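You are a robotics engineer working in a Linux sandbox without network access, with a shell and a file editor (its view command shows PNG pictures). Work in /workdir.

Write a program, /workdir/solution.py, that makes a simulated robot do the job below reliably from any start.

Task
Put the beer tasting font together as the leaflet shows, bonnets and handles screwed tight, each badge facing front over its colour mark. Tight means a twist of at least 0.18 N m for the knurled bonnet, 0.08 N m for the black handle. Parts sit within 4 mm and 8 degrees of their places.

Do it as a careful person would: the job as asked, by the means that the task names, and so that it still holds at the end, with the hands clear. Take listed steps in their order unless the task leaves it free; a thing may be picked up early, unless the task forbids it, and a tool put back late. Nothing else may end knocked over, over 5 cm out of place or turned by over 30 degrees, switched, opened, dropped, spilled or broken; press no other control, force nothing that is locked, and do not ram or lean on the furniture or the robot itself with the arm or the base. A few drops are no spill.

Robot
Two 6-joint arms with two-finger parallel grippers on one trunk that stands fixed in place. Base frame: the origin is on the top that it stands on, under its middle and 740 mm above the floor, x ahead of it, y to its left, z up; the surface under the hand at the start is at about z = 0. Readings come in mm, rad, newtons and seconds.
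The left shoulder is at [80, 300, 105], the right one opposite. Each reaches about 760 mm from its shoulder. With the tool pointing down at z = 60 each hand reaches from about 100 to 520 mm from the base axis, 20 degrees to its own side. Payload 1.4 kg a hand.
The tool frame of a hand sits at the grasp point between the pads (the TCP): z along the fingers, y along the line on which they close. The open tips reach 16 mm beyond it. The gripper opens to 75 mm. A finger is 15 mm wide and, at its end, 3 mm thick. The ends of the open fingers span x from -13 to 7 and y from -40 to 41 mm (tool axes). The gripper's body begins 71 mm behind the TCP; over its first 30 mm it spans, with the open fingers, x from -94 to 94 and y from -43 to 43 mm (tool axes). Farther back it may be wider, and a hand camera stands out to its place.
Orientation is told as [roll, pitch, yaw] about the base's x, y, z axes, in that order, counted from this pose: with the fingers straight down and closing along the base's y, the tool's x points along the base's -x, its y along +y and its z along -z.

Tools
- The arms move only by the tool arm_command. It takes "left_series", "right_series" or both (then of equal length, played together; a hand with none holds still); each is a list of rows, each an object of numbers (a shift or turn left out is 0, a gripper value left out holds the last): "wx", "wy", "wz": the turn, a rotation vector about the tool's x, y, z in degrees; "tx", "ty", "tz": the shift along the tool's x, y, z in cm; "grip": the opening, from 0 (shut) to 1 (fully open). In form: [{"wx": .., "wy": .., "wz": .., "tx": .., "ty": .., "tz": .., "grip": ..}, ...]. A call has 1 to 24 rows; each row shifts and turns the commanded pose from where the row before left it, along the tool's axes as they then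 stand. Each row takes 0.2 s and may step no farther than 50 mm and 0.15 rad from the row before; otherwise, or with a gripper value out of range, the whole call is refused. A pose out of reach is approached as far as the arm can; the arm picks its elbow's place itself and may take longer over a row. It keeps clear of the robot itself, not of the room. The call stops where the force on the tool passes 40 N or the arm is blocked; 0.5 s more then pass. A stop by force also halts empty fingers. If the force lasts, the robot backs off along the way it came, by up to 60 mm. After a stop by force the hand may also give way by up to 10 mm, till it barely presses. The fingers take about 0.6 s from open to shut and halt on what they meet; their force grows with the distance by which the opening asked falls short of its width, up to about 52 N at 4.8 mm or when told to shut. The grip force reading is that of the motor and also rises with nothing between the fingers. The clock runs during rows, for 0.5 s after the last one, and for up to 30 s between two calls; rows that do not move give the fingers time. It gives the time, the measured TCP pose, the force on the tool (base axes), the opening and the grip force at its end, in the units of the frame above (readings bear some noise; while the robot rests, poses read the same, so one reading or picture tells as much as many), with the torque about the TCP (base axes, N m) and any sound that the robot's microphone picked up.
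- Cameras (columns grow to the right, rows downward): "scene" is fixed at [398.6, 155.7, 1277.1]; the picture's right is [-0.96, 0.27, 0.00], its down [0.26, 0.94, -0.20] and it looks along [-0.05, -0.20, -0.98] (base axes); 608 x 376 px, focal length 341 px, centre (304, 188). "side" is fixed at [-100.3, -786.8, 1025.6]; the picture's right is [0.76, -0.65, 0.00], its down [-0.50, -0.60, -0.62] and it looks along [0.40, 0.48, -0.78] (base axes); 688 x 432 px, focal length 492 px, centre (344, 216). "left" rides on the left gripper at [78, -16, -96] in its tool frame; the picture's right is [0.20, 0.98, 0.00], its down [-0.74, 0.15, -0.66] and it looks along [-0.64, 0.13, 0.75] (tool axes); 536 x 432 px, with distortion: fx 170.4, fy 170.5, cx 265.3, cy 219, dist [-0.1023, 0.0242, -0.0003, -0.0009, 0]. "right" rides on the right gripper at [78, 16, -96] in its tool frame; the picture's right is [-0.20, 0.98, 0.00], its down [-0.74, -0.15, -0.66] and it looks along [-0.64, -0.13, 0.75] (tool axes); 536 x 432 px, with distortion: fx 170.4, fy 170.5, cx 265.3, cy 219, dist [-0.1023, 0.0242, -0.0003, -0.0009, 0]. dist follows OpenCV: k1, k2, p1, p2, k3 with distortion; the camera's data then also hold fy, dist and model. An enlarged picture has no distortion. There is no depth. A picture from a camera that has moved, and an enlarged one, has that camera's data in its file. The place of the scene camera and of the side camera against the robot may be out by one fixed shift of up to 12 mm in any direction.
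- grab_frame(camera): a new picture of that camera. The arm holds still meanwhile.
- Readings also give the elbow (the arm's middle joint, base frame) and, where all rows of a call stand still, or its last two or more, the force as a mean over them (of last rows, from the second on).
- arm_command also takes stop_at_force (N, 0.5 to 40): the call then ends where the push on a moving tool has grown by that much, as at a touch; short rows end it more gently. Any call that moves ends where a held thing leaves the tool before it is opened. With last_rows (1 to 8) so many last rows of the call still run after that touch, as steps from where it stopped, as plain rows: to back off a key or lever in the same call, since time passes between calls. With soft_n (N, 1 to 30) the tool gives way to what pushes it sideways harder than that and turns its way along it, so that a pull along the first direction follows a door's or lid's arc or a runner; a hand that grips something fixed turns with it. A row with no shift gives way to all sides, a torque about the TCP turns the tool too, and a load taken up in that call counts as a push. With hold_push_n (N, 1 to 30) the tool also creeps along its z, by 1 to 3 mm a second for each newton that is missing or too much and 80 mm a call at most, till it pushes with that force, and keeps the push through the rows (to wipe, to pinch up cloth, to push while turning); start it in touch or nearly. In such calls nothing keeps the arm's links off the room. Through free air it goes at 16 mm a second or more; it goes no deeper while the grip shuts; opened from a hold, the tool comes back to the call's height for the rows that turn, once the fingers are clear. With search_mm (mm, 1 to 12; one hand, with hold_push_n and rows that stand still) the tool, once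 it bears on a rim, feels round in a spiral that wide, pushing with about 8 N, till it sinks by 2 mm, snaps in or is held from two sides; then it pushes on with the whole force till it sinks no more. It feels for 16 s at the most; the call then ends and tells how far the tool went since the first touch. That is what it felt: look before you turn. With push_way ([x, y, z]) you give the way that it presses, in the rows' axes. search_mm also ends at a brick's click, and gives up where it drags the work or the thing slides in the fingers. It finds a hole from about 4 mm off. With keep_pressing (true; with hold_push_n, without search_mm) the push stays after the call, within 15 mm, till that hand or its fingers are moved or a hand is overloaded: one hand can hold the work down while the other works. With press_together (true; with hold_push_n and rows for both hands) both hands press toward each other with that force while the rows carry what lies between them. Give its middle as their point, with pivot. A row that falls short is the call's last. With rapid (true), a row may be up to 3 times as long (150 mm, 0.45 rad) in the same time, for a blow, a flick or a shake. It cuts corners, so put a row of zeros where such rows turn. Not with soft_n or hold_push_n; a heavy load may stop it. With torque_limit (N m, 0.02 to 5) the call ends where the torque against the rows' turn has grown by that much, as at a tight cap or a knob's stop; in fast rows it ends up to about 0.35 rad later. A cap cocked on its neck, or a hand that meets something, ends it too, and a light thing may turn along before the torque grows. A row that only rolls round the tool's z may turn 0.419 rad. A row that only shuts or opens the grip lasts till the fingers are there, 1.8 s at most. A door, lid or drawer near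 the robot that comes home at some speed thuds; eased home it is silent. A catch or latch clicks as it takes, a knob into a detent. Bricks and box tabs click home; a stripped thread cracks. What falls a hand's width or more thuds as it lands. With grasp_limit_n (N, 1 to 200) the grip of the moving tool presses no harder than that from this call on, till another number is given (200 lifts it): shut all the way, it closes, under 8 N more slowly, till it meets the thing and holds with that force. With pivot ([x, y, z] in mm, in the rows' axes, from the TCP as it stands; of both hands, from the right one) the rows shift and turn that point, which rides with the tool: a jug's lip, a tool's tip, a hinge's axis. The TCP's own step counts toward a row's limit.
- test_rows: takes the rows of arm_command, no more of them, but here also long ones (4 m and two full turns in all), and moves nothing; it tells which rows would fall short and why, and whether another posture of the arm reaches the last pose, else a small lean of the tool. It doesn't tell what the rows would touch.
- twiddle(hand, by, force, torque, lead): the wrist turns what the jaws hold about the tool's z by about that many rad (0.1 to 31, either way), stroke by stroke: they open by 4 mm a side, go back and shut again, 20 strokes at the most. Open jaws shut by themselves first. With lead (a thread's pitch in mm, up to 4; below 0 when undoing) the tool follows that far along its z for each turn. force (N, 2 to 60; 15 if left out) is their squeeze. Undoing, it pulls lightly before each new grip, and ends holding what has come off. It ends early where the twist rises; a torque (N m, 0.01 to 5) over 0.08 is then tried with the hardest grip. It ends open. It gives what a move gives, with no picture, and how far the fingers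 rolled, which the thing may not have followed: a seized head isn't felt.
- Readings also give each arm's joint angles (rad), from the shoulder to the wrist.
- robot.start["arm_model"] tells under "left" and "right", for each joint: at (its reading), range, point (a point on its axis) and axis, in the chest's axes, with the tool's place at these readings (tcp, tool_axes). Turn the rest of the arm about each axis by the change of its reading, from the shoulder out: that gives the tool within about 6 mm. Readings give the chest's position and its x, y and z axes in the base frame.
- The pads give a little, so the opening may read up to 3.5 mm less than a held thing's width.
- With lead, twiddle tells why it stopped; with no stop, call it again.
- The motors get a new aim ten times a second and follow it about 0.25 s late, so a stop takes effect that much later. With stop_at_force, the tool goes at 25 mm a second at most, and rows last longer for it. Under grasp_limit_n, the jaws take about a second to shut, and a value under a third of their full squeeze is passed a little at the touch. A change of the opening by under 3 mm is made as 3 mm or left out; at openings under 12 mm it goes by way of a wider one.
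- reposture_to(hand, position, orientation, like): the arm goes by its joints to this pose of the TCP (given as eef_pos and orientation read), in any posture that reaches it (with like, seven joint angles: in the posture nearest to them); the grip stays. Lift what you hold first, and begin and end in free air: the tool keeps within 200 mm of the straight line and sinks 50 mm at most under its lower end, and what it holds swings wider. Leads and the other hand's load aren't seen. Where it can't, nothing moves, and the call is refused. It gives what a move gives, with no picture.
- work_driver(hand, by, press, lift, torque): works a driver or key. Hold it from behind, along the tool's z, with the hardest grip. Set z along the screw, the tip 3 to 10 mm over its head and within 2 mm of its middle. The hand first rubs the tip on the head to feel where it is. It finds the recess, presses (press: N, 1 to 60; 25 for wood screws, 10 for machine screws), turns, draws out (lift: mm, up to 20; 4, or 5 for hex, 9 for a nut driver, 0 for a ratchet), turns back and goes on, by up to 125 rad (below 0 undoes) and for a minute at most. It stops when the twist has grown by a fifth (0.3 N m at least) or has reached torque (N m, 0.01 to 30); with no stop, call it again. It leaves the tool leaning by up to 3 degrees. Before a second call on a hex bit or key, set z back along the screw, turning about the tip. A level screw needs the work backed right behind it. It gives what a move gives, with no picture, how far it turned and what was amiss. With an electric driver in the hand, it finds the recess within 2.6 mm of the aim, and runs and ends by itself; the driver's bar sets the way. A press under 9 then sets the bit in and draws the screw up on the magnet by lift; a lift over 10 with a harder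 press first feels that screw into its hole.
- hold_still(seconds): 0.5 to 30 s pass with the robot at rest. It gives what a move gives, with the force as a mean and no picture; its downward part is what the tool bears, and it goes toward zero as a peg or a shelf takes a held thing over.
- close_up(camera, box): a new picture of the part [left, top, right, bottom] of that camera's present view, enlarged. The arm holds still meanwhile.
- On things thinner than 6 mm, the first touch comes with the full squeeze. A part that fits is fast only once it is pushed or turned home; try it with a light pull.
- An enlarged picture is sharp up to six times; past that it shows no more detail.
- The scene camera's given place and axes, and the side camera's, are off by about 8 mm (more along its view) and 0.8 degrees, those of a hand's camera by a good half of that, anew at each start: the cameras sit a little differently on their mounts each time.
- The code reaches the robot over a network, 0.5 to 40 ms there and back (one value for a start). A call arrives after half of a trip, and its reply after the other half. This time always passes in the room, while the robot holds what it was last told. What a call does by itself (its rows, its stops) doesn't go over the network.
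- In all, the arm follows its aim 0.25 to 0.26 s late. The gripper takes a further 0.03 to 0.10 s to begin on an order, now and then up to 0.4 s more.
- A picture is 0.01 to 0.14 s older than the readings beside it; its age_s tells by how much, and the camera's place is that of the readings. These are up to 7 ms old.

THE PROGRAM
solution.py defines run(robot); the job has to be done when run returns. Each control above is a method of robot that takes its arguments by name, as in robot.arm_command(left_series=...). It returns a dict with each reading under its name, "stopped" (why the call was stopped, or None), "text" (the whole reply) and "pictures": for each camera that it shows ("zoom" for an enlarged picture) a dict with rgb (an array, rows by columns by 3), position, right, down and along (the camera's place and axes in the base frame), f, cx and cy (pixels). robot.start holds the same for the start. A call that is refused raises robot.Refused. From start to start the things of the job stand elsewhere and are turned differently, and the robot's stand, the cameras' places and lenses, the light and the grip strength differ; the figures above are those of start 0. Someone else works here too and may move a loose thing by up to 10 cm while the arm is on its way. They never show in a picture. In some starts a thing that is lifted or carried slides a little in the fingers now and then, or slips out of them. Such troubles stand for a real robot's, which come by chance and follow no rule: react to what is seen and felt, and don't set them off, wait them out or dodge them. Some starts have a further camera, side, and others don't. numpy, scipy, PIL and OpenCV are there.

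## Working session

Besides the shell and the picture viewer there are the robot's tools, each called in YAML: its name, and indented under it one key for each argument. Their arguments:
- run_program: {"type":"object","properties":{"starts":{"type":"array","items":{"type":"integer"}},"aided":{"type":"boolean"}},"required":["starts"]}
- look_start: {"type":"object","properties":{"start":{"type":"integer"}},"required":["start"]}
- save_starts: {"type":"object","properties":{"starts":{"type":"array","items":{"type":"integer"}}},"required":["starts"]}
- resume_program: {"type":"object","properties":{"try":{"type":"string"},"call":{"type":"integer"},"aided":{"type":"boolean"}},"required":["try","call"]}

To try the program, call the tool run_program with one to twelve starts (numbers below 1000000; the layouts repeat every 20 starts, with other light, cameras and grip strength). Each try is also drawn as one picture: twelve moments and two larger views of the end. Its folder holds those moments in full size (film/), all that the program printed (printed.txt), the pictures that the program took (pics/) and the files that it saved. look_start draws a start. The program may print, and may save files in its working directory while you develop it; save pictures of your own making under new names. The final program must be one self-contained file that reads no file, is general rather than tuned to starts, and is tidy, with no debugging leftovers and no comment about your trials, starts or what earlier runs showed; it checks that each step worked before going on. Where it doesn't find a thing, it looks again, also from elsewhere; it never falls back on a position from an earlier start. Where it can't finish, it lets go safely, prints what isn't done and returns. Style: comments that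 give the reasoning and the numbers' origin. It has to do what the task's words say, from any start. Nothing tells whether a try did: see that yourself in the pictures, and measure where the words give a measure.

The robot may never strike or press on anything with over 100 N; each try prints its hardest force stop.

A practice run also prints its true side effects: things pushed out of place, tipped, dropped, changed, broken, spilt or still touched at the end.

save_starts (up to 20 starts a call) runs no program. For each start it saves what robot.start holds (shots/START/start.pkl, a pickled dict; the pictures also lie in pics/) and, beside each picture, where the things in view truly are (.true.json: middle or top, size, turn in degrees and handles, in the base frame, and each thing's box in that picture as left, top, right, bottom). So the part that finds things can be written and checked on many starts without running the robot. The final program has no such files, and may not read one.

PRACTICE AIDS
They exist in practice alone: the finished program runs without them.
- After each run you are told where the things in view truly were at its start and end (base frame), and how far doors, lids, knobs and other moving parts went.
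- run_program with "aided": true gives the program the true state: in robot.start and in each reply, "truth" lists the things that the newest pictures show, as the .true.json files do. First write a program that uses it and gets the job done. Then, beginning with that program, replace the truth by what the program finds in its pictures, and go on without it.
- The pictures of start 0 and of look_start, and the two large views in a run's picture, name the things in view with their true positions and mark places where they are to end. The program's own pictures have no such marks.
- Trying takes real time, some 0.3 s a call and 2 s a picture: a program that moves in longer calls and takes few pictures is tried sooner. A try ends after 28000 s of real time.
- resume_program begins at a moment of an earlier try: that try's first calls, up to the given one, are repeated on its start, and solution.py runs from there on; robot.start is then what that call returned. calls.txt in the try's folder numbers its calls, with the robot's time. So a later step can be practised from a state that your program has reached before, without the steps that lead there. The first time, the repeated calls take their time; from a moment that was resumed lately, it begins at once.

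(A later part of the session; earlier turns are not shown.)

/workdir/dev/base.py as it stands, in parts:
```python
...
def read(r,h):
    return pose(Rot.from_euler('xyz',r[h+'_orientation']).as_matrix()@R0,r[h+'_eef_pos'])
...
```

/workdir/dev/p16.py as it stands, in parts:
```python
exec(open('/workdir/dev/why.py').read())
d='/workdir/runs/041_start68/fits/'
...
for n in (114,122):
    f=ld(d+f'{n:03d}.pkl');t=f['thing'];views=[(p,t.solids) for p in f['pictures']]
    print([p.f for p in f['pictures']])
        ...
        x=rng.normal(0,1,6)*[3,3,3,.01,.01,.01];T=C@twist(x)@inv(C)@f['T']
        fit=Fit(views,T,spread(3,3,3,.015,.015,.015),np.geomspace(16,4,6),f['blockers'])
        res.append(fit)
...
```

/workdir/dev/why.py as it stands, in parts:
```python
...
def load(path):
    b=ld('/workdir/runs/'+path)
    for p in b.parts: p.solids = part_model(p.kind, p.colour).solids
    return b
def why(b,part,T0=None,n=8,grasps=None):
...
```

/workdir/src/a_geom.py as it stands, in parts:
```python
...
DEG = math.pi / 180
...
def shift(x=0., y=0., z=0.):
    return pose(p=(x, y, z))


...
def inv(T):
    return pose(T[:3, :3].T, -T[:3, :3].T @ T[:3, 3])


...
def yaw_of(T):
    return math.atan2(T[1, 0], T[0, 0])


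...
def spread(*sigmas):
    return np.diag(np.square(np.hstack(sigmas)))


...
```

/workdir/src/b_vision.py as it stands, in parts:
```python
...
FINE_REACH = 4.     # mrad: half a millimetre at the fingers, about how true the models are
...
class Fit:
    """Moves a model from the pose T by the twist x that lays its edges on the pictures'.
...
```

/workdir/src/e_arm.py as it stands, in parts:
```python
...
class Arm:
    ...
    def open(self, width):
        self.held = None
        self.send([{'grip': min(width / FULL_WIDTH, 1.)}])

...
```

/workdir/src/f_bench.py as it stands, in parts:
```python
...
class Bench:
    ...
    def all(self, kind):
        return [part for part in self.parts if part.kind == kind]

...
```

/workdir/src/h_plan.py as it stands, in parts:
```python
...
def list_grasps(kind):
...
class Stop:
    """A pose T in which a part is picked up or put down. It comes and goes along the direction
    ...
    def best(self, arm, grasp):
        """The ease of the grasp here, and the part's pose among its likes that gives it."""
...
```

View /tmp/a.png

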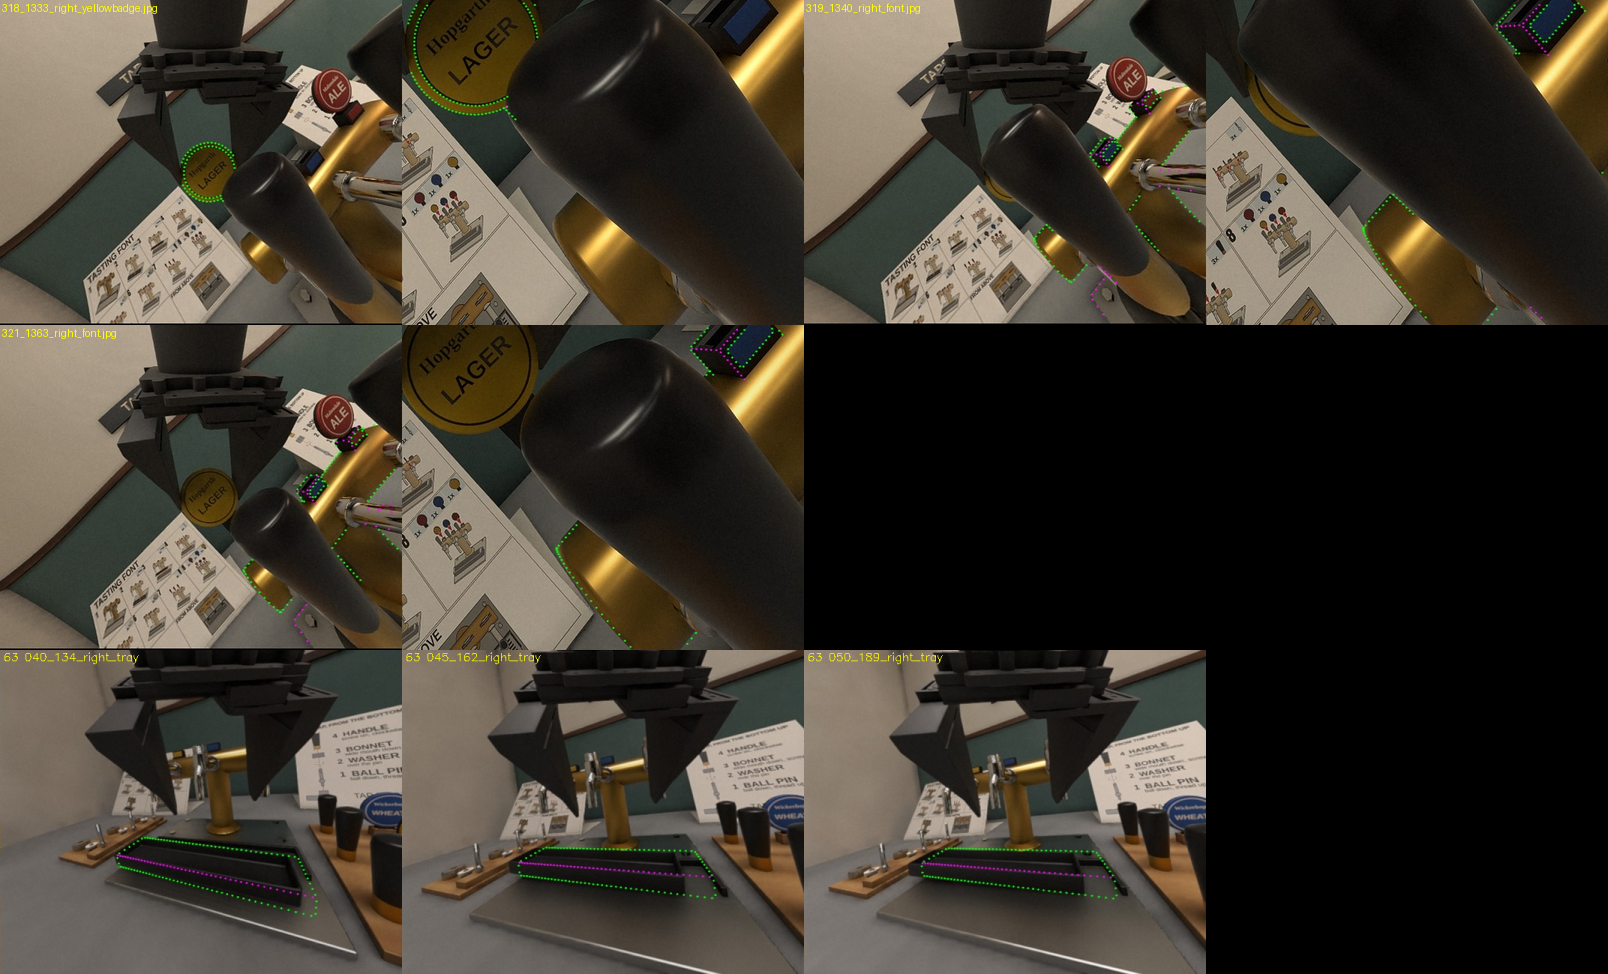

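```bash
cd /workdir && ./lg 041_start63 79 118 -a | grep -v "down\|over" | cut -c1-130;  grep " tray 0" runs/041_start63/log.txt | head -3 | cut -c1-120; cat > dev/p17.py <<'E'
exec(open('/workdir/dev/why.py').read())
d='/workdir/runs/041_start63/fits/'
for n in map(int,sys.argv[1:]):
    f=ld(d+f'{n:03d}.pkl');t=f['thing'];views=[(p,t.solids) for p in f['pictures']]
    prior = spread(4, .7, .7, .003, .003, .003)
    fits = [Fit(views, f['T'] @ shift(x), prior, (16, 8, FINE_REACH), f['blockers']) for x in range(-48, 49, 8)]
    print(n,t.name,' '.join(f"{(inv(f['T'])@q.T)[0,3]:.0f}:{q.merit:.0f}/{q.score:.2f}".replace('0.','.') for q in fits),flush=True)
E
python dev/p17.py 29 30 31 32 33 34 36 38 40 42 45 47 50; ./vz .8 4 041_start63:29,30,31,32,33,34,36,38
```

```text
[79] fit 27 right red badge 0.60 131 x [-0.97 0.39 -0.09] [-0.06 0.3 -0.15] sd [0.3 0.55 0.64]
[79] fit 28 right yellow badge 0.66 197 x [-0.94 0.2 -0.36] [-0.02 -0.05 -0.07] sd [0.39 0.53 0.58]
[79] fit 29 right blue badge 0.74 236 x [-1. 0.09 -0.49] [-0.01 -0.01 -0.03] sd [0.59 0.53 0.59]
[79] missing []
[79] ('yellow', 'blue', 'red') font [461.52 -160.27]
[79] checkpoint 79
[79] carry tray left final 0.76 [1.1 -26.7 25.4 0. 2.8 0. ] 0.0
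[86] fit 30 left tray 0.86 162 x [-1.57 4.56 0.25] [0.31 0.49 -0.08] sd [3.29 0.28 0.85]
[89] fit 31 left tray 0.80 192 x [1.58 1.67 -0.2 ] [0.41 -0.04 0.22] sd [3.67 0.22 0.48]
[92] fit 32 left tray 0.66 215 x [0.43 -2.78 1.41] [-0.36 0.09 -0.16] sd [0.26 0.18 0.69]
[97] fit 33 left tray 0.59 152 x [-0.26 2.81 -0.56] [0.17 -0.32 0.09] sd [2.94 0.28 0.37]
[103] fit 34 left tray 0.79 122 x [0.33 0.22 1.23] [0.16 -0.55 -0.34] sd [1.53 0.3 0.41]
[107] second look 0.58
[107] fit 35 left font 0.72 196 x [-1.6 -1.42 -1.04] [-0.97 0.31 0.1 ] sd [0.27 0.33 0.22]
[107] fit 36 left tray 0.78 125 x [0.03 -0.01 0.1 ] [-0.01 -0.04 -0.03] sd [1.53 0.25 0.4 ]
[114] fit 37 left font 0.56 194 x [-0.75 0.4 -0.29] [-0.04 -0.08 -0.06] sd [0.25 0.42 0.22]
[114] fit 38 left tray 0.63 99 x [0.71 0.09 -0.71] [0.06 -1.9 -0.36] sd [1.52 0.26 0.57]
[12] fit 7 scene tray 0.91 143 x [-1.38  0.53  0.3 ] [-0.   -0.01  0.79] sd [1.5  0.83 1.08]
[86] fit 30 left tray 0.86 162 x [-1.57  4.56  0.25] [ 0.31  0.49 -0.08] sd [3.29 0.28 0.85]
[89] fit 31 left tray 0.80 192 x [ 1.58  1.67 -0.2 ] [ 0.41 -0.04  0.22] sd [3.67 0.22 0.48]
29 blue badge -48:-61/.07 -41:-62/.09 -33:-65/.10 -25:-75/.11 -14:-65/.14 -8:-36/.22 0:134/.77 8:-40/.20 16:-79/.07 24:-74/.07 34:-68/.08 41:-57/.11 47:-60/.09
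30 tray -48:82/.79 -40:85/.80 -31:94/.84 -24:92/.82 -16:96/.85 -8:93/.83 -0:99/.86 8:93/.83 16:88/.81 24:87/.80 32:83/.78 40:75/.69 48:70/.65
31 tray -48:116/.79 -41:119/.81 -32:114/.79 -24:112/.79 -16:111/.79 -8:107/.78 1:112/.81 8:106/.79 16:104/.78 24:101/.77 32:89/.67 40:77/.61 48:71/.59
32 tray -47:109/.75 -40:102/.72 -32:97/.68 -23:99/.69 -16:98/.69 -8:111/.73 -0:120/.74 8:86/.63 16:79/.61 24:75/.61 32:68/.59 40:64/.59 48:60/.58
33 tray -48:87/.64 -40:83/.63 -32:81/.62 -24:77/.61 -16:71/.60 -8:68/.59 0:72/.61 8:66/.59 16:62/.58 24:58/.57 32:43/.49 40:32/.44 48:28/.43
34 tray -48:94/.80 -40:91/.80 -32:87/.80 -24:86/.82 -16:79/.80 -8:77/.81 0:71/.79 8:71/.81 16:66/.80 24:64/.81 32:49/.60 40:34/.50 48:27/.47
36 tray -48:95/.78 -40:91/.79 -32:86/.79 -24:84/.79 -16:78/.78 -8:72/.77 0:72/.79 8:67/.77 16:64/.78 24:64/.79 32:43/.55 40:35/.50 48:31/.49
38 tray -48:59/.62 -40:61/.64 -32:57/.63 -24:56/.64 -16:51/.63 -8:49/.63 -0:48/.64 8:44/.63 16:44/.64 24:43/.64 32:31/.50 40:21/.44 48:12/.40
40 tray -48:3/.35 -40:6/.36 -32:8/.37 -24:7/.36 -16:10/.37 -9:26/.44 -1:15/.39 9:27/.44 15:18/.41 23:11/.38 32:14/.39 39:18/.41 48:7/.36
42 tray -48:26/.44 -40:25/.43 -32:34/.47 -24:33/.47 -16:33/.47 -8:52/.55 -0:46/.52 8:41/.51 15:46/.53 24:33/.48 32:31/.47 40:37/.50 48:24/.44
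45 tray -48:-6/.31 -40:-5/.31 -32:2/.34 -24:1/.34 -16:3/.35 -7:9/.37 -0:22/.42 7:16/.40 15:16/.40 23:22/.42 31:13/.39 40:8/.37 48:7/.36
47 tray -48:26/.44 -40:21/.42 -32:33/.47 -24:29/.45 -17:29/.46 -8:35/.48 -0:51/.55 7:36/.49 15:36/.49 24:47/.54 32:30/.47 40:27/.46 48:24/.44
50 tray -48:18/.40 -41:20/.41 -32:26/.44 -24:23/.42 -16:26/.44 -7:31/.46 0:37/.48 7:28/.45 16:23/.43 25:34/.48 30:39/.50 40:16/.40 48:12/.38
```

View /tmp/a.png

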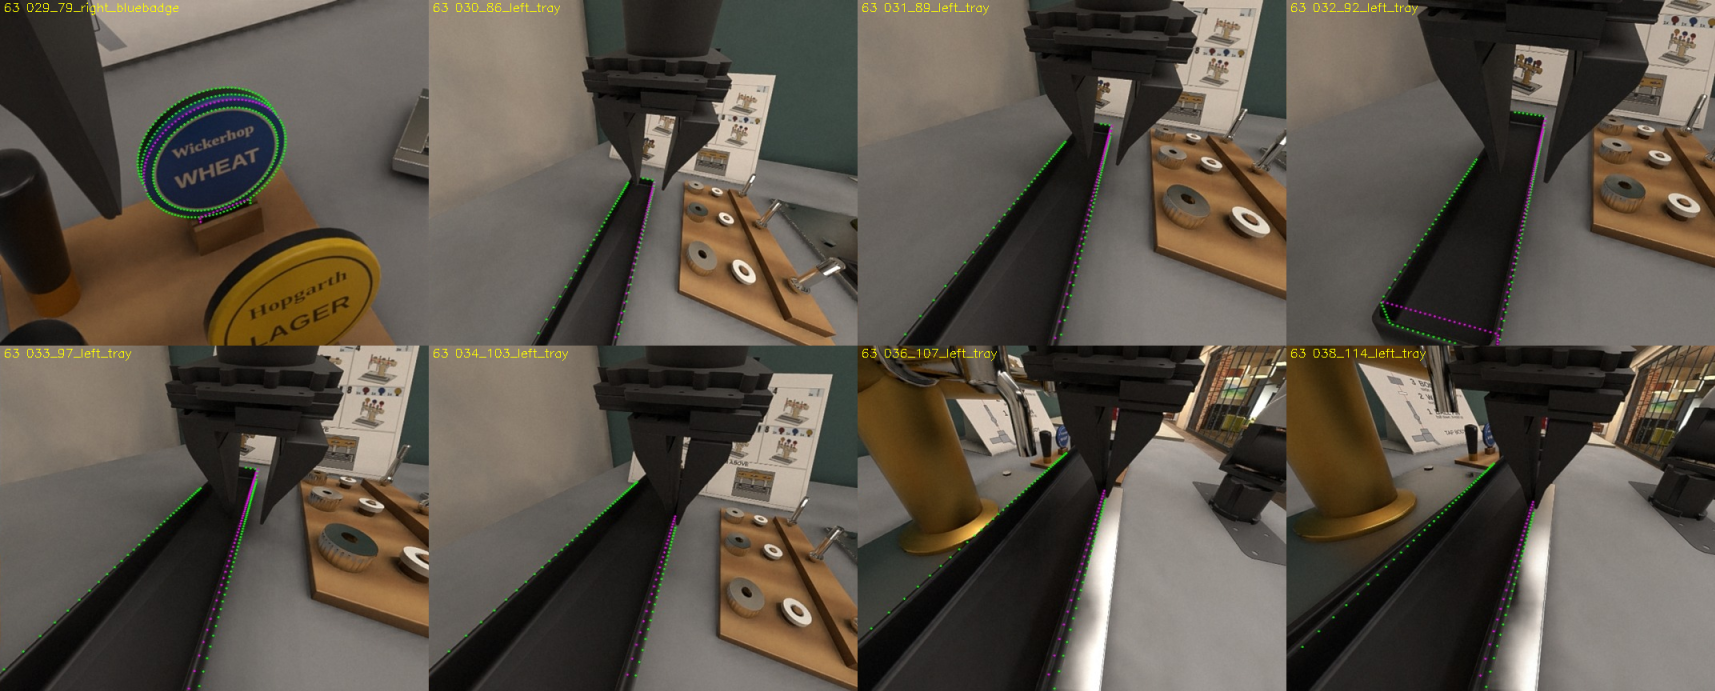

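```bash
cd /workdir && cat dev/p11.py; grep -h "carry .* badge" runs/04[01]_*/log.txt | awk '{print $3,$5,$7}' | sort | awk '{k=$1" "$2; a[k]=a[k]" "$3} END{for(k in a)print k,a[k]}'; cat > dev/p18.py <<'E'
exec(open('/workdir/dev/why.py').read())
b=load('041_start79/ck1271.pkl')
goals={p.colour:Stop(p,b.font.T@shift(0,y,199),16) for p in b.all('badge') for y,c in zip((95,0,-95),b.marks) if c==p.colour}
for c,g in goals.items():
    p=g.part;print(c,p.T[:3,3].round(),round(yaw_of(p.T)/DEG))
    st=Stop(p,p.T,16)
    for arm in b.arms.values():
        G=list_grasps('badge');s=[st.best(arm,x)[0] for x in G];e=[g.best(arm,x)[0] for x in G]
        print('  ',arm.hand,'start',round(max(s),2),'end',round(max(e),2),'both',round(max(np.minimum(s,e)),3))
        if c=='yellow':
            print(np.array(s[:276]).reshape(23,12).T.clip(-.1).__mul__(9).round().astype(int).clip(0)); print(np.array(e[:276]).reshape(23,12).T.clip(-.1).__mul__(9).round().astype(int).clip(0))
E
python dev/p18.py | sed 's/\[//g;s/\]//g' | awk '{if(NF>20){gsub(/ /,"");gsub(/0/,".")}print}' | grep -v '^\.*$'
```

```text
exec(open('dev/why.py').read())
def bring(b,goal,*a):
    while True:
        t0=time.time()
        try: c=next_carry(b,goal);print(goal.part.colour[0],'D' if c.end is goal else 'R',c.arm.hand[0],round(c.ease,2),f'{time.time()-t0:.0f}s',end=' | ')
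        except Failed: print(goal.part.colour,'NONE',end=' | ');return
        goal.part.T=c.end_T
        if c.end is goal: return
for k in map(int,sys.argv[1:]):
    b=fake(k);b.wall.T=shift(y=max(FONTS[k][1],-190));upto(b,'badge');B=parts(b,'badge');B.sort(key=lambda p:p.T[0,3]);b.marks=('yellow','blue','red');t0=time.time()
    for p,c in zip(B,('red','yellow','blue')): p.colour=c
    print(k,end=' ');fit_three(b,'badge');print(f'{time.time()-t0:.0f}s',flush=True)
red right  0.05 0.08 0.15 0.21 0.31 0.37 0.52 0.53 0.65 0.68 0.69 0.7 0.78 0.88 0.93 295.99
yellow right  0.0 0.0 0.0 0.03 0.08 0.19 0.34 0.39 0.45 0.51 0.58 0.61 0.62 0.65 0.67 0.89 0.93
blue right  0.02 0.04 0.17 0.21 0.27 0.34 0.44 0.51 0.62 0.65 0.67 0.7 0.89 0.94
red  319. -425.   10. 17
   left start -1.0 end -0.53 both -1.0
   right start 0.97 end 0.65 both 0.646
yellow  390. -403.   10. 17
   left start -1.0 end 0.93 both -1.0
.8.....................
.85....................
.31....................
   right start 0.97 end 0.91 both 0.003
.....999999852.........
.....9999999952........
....399999999962.......
...29999999999962......
...899999999999862.....
.389999999999988862....
.8899999999998888862...
.88999999999988888862..
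.899999999998888888872.
.899999977777777777778.
.355555555544444444444.
.122333233333233333233.
.....................2.
....................83.
...................346.
....................13.
blue  461. -381.   10. 17
   left start -1.0 end 0.36 both -1.0
   right start 0.98 end 0.7 both -0.269
```

```bash
cd /workdir && ./mk && wc -l src/* && cat mk && ls dev | head -80
```

```text
   185 src/a_geom.py
   457 src/b_vision.py
    88 src/c_models.py
   140 src/d_hand.py
   337 src/e_arm.py
   139 src/f_bench.py
   167 src/g_find.py
   250 src/g_hunt.py
   135 src/h_plan.py
   259 src/i_skills.py
   306 src/j_job.py
  2463 total
#!/bin/sh
cd /workdir; cat src/*.py dev/harness.py "$@" > solution.py; python -m py_compile solution.py
ba.py
ba4.pkl
base.py
coll.py
cropf.py
e1.py
e10.py
e11.py
e12.py
e13.py
e14.py
e15.py
e16.py
e17.py
e18.py
e19.py
e2.py
e3.py
e4.py
e5.py
e6.py
e7.py
e8.py
e9.py
ed.py
eng.py
fit.py
fix1.pkl
font1.pkl
font2.pkl
font3.pkl
fontm.py
harness.py
lay.py
m0.pkl
mounts.pkl
off.py
p1.py
p10.py
p11.py
p12.py
p13.py
p14.py
p15.py
p16.py
p17.py
p18.py
p2.py
p3.py
p4.py
p5.py
p6.py
p7.py
p8.py
p9.py
pm.py
pre.py
pre2.py
raw.pkl
rep.py
t1.py
t10.py
t11.py
t12.py
t13.py
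t14.py
t15.py
t16.py
t17.py
t18.py
t19.py
t2.py
t20.py
t21.py
t22.py
t23.py
t3.py
t4.py
t5.py
t6.py
```

```bash
cd /workdir && cat src/i_skills.py
```

```text
# ======================================================================== picking and placing

def look_at_part(arm, part, least=.35, wary=False):
    unsure = math.sqrt(np.trace(arm.expect(part)[1][:3, :3]))
    pictures = arm.pictures((part.centre(), max(part.radius, 25) + 2 * unsure + 8))
    if part.kind in PATCHES or part.centre()[2] > 12:
        sight_marks(arm, part.centre(), pictures)
    return arm.sight(part, pictures, least, wary)


def raised(arm, T, width, ignore, most):
    """T, raised by as much of most as the arm can do in comfort."""
    for lift in np.linspace(most, 0, 4):
        if lift == 0 or arm.ease([shift(z=lift) @ T], width, ignore) > .1:
            return shift(z=lift) @ T


def reach_for(arm, part, grasp, least=.35):
    """Brings the open fingers round a part, looking anew from afar, from near and from there:
    someone may move it at the last moment."""
    def tool():
        return part.T @ grasp.G

    def look(wary=False):
        if least:
            part.doubt = part.doubt + resting_doubt(part, part.T, 3) / 4
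        if not look_at_part(arm, part, least, wary) and arm.in_view(part, part.T, arm.tool()) > .5:
            raise Lost(f'the {part.name} is not where it was')

    arm.bench.clear_for(arm)
    off = way_off(part, part.T, tool())
    arm.travel(raised(arm, off @ tool(), grasp.opening, part, 60), grasp.opening)
    look()
    if arm.ease([shift(z=3) @ tool(), off @ tool()], grasp.opening, part) < -.6:
        raise Failed(f'the {part.name} cannot be taken this way')
    arm.nudge(off @ tool(), step=25)
    look()
    if part.kind not in PATCHES:
        # From over its middle, neither end of a long part is well in view.
        backs = [shift(*back * unit(tool()[:3, 0] * [1, 1, 0]) + 25 * Z) @ off @ tool() for back in (90, 70, 50, 30, 0)]
        for T in [T for T in backs if arm.ease([T], grasp.opening, part) > 0][:1]:
            arm.glide(T, step=25)
            look(wary=True)
            arm.nudge(off @ tool(), step=25)
    arm.settle(off @ tool(), 2.5)
    arm.nudge(tool(), step=10)
    look_at_part(arm, part, least)
    arm.settle(tool(), .8, tries=4)


def let_go(arm, part, opening):
    arm.open(opening)
    arm.nudge(way_off(part, part.T, arm.tool()) @ arm.tool(), learn=0, step=10)


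def grip_doubt(part, grip, slide, swing):
    """The pads fix a part but for sliding and swinging between them; a disc held by its rim,
    or a handle by its round head, can also roll."""
    rolls = swing if part.kind in ('badge', 'handle') else 0
    carried = adjoint(inv(grip) @ shift(z=8))
    return carried @ spread(slide, .3, slide, max(rolls, .008), swing, max(rolls, .015)) @ carried.T


def respin(part, T):
    """Describes a part by T, another of the poses in which it looks the same."""
    carried = adjoint(inv(T) @ part.T)
    part.T, part.doubt = T, carried @ part.doubt @ carried.T


def pick(carry):
    arm, grasp, part = carry.arm, carry.grasp, carry.start.part
    respin(part, carry.start_T)
    reach_for(arm, part, grasp)
    arm.close(grasp.force)
    if not arm.feels(grasp.width):
        let_go(arm, part, grasp.opening)
        raise Lost(f'the fingers missed the {part.name}')
    # Shutting has centred the part between the pads and squared it with them.
    arm.grip = twist(untwist(inv(arm.tool()) @ part.T @ grasp.G) * [1, 0, 1, 0, 1, 0]) @ inv(grasp.square.G)
    arm.held, arm.held_width, part.board = part, grasp.width, None
    arm.follow([shift(z=carry.start.entry + 10) @ arm.command], step=8)
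    arm.glide(raised(arm, arm.tool(), grasp.width, part, 60), step=25)
    look_in_hand(arm, arm.pictures((part.centre(), part.radius + 15), wide=part.kind not in PATCHES))


def look_in_hand(arm, pictures):
    """Finds how the part sits in the fingers, in which it may have slid at any time."""
    for slide, swing, least in ((1.5, .04, .45), (4, .15, .35)):
        arm.held.doubt = grip_doubt(arm.held, arm.grip, slide, swing)
        if arm.sight(arm.held, pictures, least if arm.held.kind in PATCHES else .55):
            return True
    return False


def place(carry, insist=True):
    """Brings the held part to its stop, lowers it till it sits, and lets go. If it does not
    go in, it is lifted again; or, without insist, let go where it stands."""
    arm, stop, part = carry.arm, carry.end, carry.end.part
    long, spot = part.kind not in PATCHES, carry.end_T[:3, 3] + stop.way * stop.entry
    arm.travel(carry.tool(46 + stop.entry) if long else raised(arm, carry.tool(stop.entry + 6), arm.held_width, part, 24))
    for gap in (7, 4):
        pictures = arm.pictures((spot, 150 if long else 65))
        sight_marks(arm, spot, pictures)
        look_in_hand(arm, pictures)
        arm.nudge(carry.tool(stop.entry + gap))
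        arm.settle(carry.tool(stop.entry + gap), .7, arm.grip[:3, 3], tries=5)
        LOG('over', part.T[:3, 3] - carry.end_T[:3, 3])
    if insist and np.linalg.norm(arm.miss(carry.tool(stop.entry + 4), arm.grip[:3, 3])) > 4:
        raise Failed(f'the {part.name} cannot be brought over its place')
    if not lower(carry) and insist and not long:
        arm.nudge(carry.tool(stop.entry + 6), learn=0)
        raise Failed(f'the {part.name} does not go in')
    for T in stop.then:
        arm.nudge(T @ inv(stop.T) @ carry.tool(0), learn=0, step=5)
        LOG('then', untwist(inv(T) @ part.T @ inv(carry.end_T) @ stop.T), arm.value('force'))
    let_go(arm, part, carry.grasp.opening)


# Where a hole is felt for: mm along the camera's line of sight, which is the less sure, and across.
FEELING = ((2, 0), (-2, 0), (0, 1.5), (0, -1.5), (3.5, 0), (-3.5, 0), (-2.5, 2.5), (2.5, 2.5),
           (2.5, -2.5), (-2.5, -2.5), (-5, 0), (5, 0))


def lower(carry):
    """Lowers the held part in steps of 6 mm, so that it presses with 6 N at most on a rim that
    it meets, and rubs it about there till it sinks on. Returns whether it got down."""
    arm, part, way = carry.arm, carry.end.part, carry.end.way
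    sideways = unit(np.cross(way, part.centre() - apply(arm.tool(), arm.mount[:3, 3])))
    asides, aside = (np.array(FEELING) @ [np.cross(sideways, way), sideways]).tolist(), np.zeros(3)
    while carry.height() > 1.5:
        before = carry.height()
        arm.nudge(shift(*aside) @ carry.tool(max(before - 6, -3)), learn=.5, step=4, pressing=way)
        LOG('down', np.round(aside, 1), part.T[:3, 3] - carry.end_T[:3, 3], arm.value('force'))
        if before - carry.height() < 1:
            if not asides or carry.height() < 3 or part.kind not in PATCHES:
                break
            aside = asides.pop(0)
            LOG('rub', round(carry.height(), 1))
    return carry.height() < 3


def poke(bench, part, path, leading=False, asides=(0,)):
    """Leads the shut fingertips along a path in the font's axes, coming and going from above.
    The path is that of their foremost edge if leading, else that of their lowest. Each point
    comes with a shift by which the aim lies beyond it: the soft arm presses with 1 N per mm.
    The whole path may be moved along the font by one of the asides."""
    points = [np.add(path[0][0], (-15, 0, 40)), np.add(path[0][0], (0, 0, 12)),
              *(point for point, _ in path), np.add(path[-1][0], (-15, 0, 30))]

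    def tips(heading, tilt, aside):
        ahead = leading * (13 * math.cos(tilt) * math.cos(heading) + 3.4 * abs(math.sin(heading)))
        return [bench.font.T @ cornered(point + np.array([-ahead, aside, 0]), heading, tilt) for point in points]

    ways = itertools.product(np.arange(-60, 61, 15) * DEG, np.arange(38, 57, 3) * DEG, asides)
    # Pressing from above is best done toward the end that is higher.
    slope = (inv(bench.font.T) @ part.T)[:3, 2] @ -Y
    options = [(arm.ease(tips(*way), 0, part, *bench.all('tray')) - .1 * abs(way[0]) + slope * way[2] / 4, arm, way)
               for way in ways for arm in bench.arms.values()]
    ease, arm, way = max(options, key=lambda option: option[0])
    LOG('poke', arm.hand, ease, way)
    if ease < -.25:
        raise Failed(f'no finger reaches the {part.name}')
    far, near, *touches, last = tips(*way)
    bench.clear_for(arm)
    arm.travel(far, 0)
    arm.sight(bench.font, arm.pictures((part.centre(), 150)))
    arm.nudge(near)
    arm.settle(near, 1.2, tries=2)
    for T, (_, beyond) in zip(touches, path):
        arm.nudge(shift(*bench.font.T[:3, :3] @ beyond) @ T, learn=.5 * (not any(beyond[:2])), step=4, pressing=unit(beyond))
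        LOG('touch', arm.miss(T), arm.value('force'))
    arm.nudge(last, learn=0, step=12)
    return arm


def push_home(bench, part, z):
    """Pushes the tray, or the grid on it, by the middle of its front till it is at the fence."""
    front, home = min(apply(inv(bench.font.T), part.centre())[0], TRAY_X - 4) - 28, FENCE_X - 55.5
    return poke(bench, part, [((x, 0, z), (beyond, 0, 0)) for x, beyond in ((front - 8, 0), (home, 8), (home - 14, 0))], True)


def drag_forward(bench, grid):
    """Drags a grid that rides on the tray's rim forward, and to and fro about its middle."""
    x, y, z = apply(inv(bench.font.T) @ grid.T, (0, 0, grid.height))
    way = [(x, y), (x - 9, 0), (x - 9, 5), (x - 9, -5), (x - 9, 0)]
    poke(bench, grid, [((x - 14, y, z), (0, 0, -9)) for x, y in way] + [((x - 23, 0, z + 10), (0, 0, 0))], asides=(0, -47, 47))


def push_end(bench, part, side):
    """Pushes the tray or the grid by its left (1) or right (-1) end to the middle; if that end
    rides on a rail or on the tray's rim, it drops in."""
    tray, = bench.all('tray')
    x, y, _ = apply(inv(bench.font.T), part.centre())
    # The shut fingertips are 7 mm thick. At the grid's height they also meet the tray's end.
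    out, flush = side * y + 138.5, 138.5 + (part is not tray) * side * apply(inv(bench.font.T), tray.centre())[1]
    way = (max(out, flush) + 7, 0), (flush, 3 - (part is tray)), (flush, 3 - (part is tray)), (flush + 8, 0)
    poke(bench, part, [((x - 12, side * y, PLATE_TOP + 17), (0, -side * beyond, 0)) for y, beyond in way])


# ======================================================================== screwing

# How far the part sinks in its three turns (mm), and the twist at which turning stops (N m).
# The twists are well over the 0.18 and 0.08 asked for, as the wrist reads them only to 0.1.
THREADS = {'bonnet': (4., .32), 'handle': (3., .22)}
STROKE_STEP = 8 * DEG


def best_stroke(bench, part):
    """The arm, the grasp and the headings, falling, for the longest free stroke round a part."""
    options, headings = [], np.arange(16, -17, -1) * STROKE_STEP
    for arm, grasp in itertools.product(bench.arms.values(), list_grasps(part.kind)):
        if grasp.cost < .4:
            tools = [flat(*part.T[:2, 3], heading, part.T[2, 3]) @ grasp.G for heading in headings]
            eases = [arm.ease([T, shift(z=-4) @ T], grasp.opening, part) for T in tools]
            for first in range(len(tools)):
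                if eases[first] > 0 and arm.ease([way_off(part, part.T, tools[first]) @ tools[first]], grasp.opening, part) > 0:
                    options += [((last - first) * math.sqrt(min(eases[first:last + 1])) / (1 + grasp.cost), arm, grasp, headings[first:last + 1])
                                for last in range(first + 3, min(first + 13, len(tools))) if min(eases[first:last + 1]) > 0]
    if not options:
        raise Failed(f'no arm can turn the {part.name}')
    return max(options, key=lambda option: option[0])[1:]


def screw(bench, part, seat):
    """Screws a part that rests on its thread down to seat, stroke by stroke, till two strokes
    running are stopped by the twist."""
    drop, torque = THREADS[part.kind]
    arm, grasp, headings = best_stroke(bench, part)
    LOG('stroke', arm.hand, headings[[0, -1]] / DEG, lean_of(grasp.G @ FINGERS_DOWN) / DEG)
    turned, stops = 0., 0

    def rest(heading):
        return flat(*seat[:2, 3], heading, seat[2, 3] + drop * max(1 - turned / (6 * math.pi), 0))

    bench.put(part, rest(headings[0]), spread(.3, .3, 1.5, .005, .005, .001))
    reach_for(arm, part, grasp, least=0)
    while stops < 2 and turned < 10 * math.pi:
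        arm.close(38)
        if not arm.feels(grasp.width):
            let_go(arm, part, grasp.opening)
            raise Lost(f'the {part.name} is not on its tap')
        before = arm.tool()
        # A push of some newtons, from aiming 2 mm low, starts the thread.
        free = arm.nudge(*[shift(z=-2) @ rest(h) @ grasp.G for h in headings[1:]], learn=0, step=49, torque_limit=torque)
        stroke = yaw_of(before @ inv(arm.tool()))
        turned, stops = turned + stroke, 0 if free else stops + 1
        LOG('turn', round(stroke / DEG), round(turned / DEG), free, arm.value('wrist_torque'), arm.value('force'), arm.miss(rest(headings[0] - stroke) @ grasp.G))
        arm.open(grasp.opening)
        part.T = rest(headings[0])
        if stops < 2:
            back = [h for h in headings[::-1] if h > headings[0] - stroke + STROKE_STEP / 2] or headings[:1]
            arm.nudge(*[rest(h) @ grasp.G for h in back], learn=.3, step=49)
            arm.settle(part.T @ grasp.G, 2, tries=2)
    let_go(arm, part, grasp.opening)
    LOG('screwed', stops, round(turned / DEG))
    if stops < 2:
        raise Failed(f'the {part.name} does not get tight')
```

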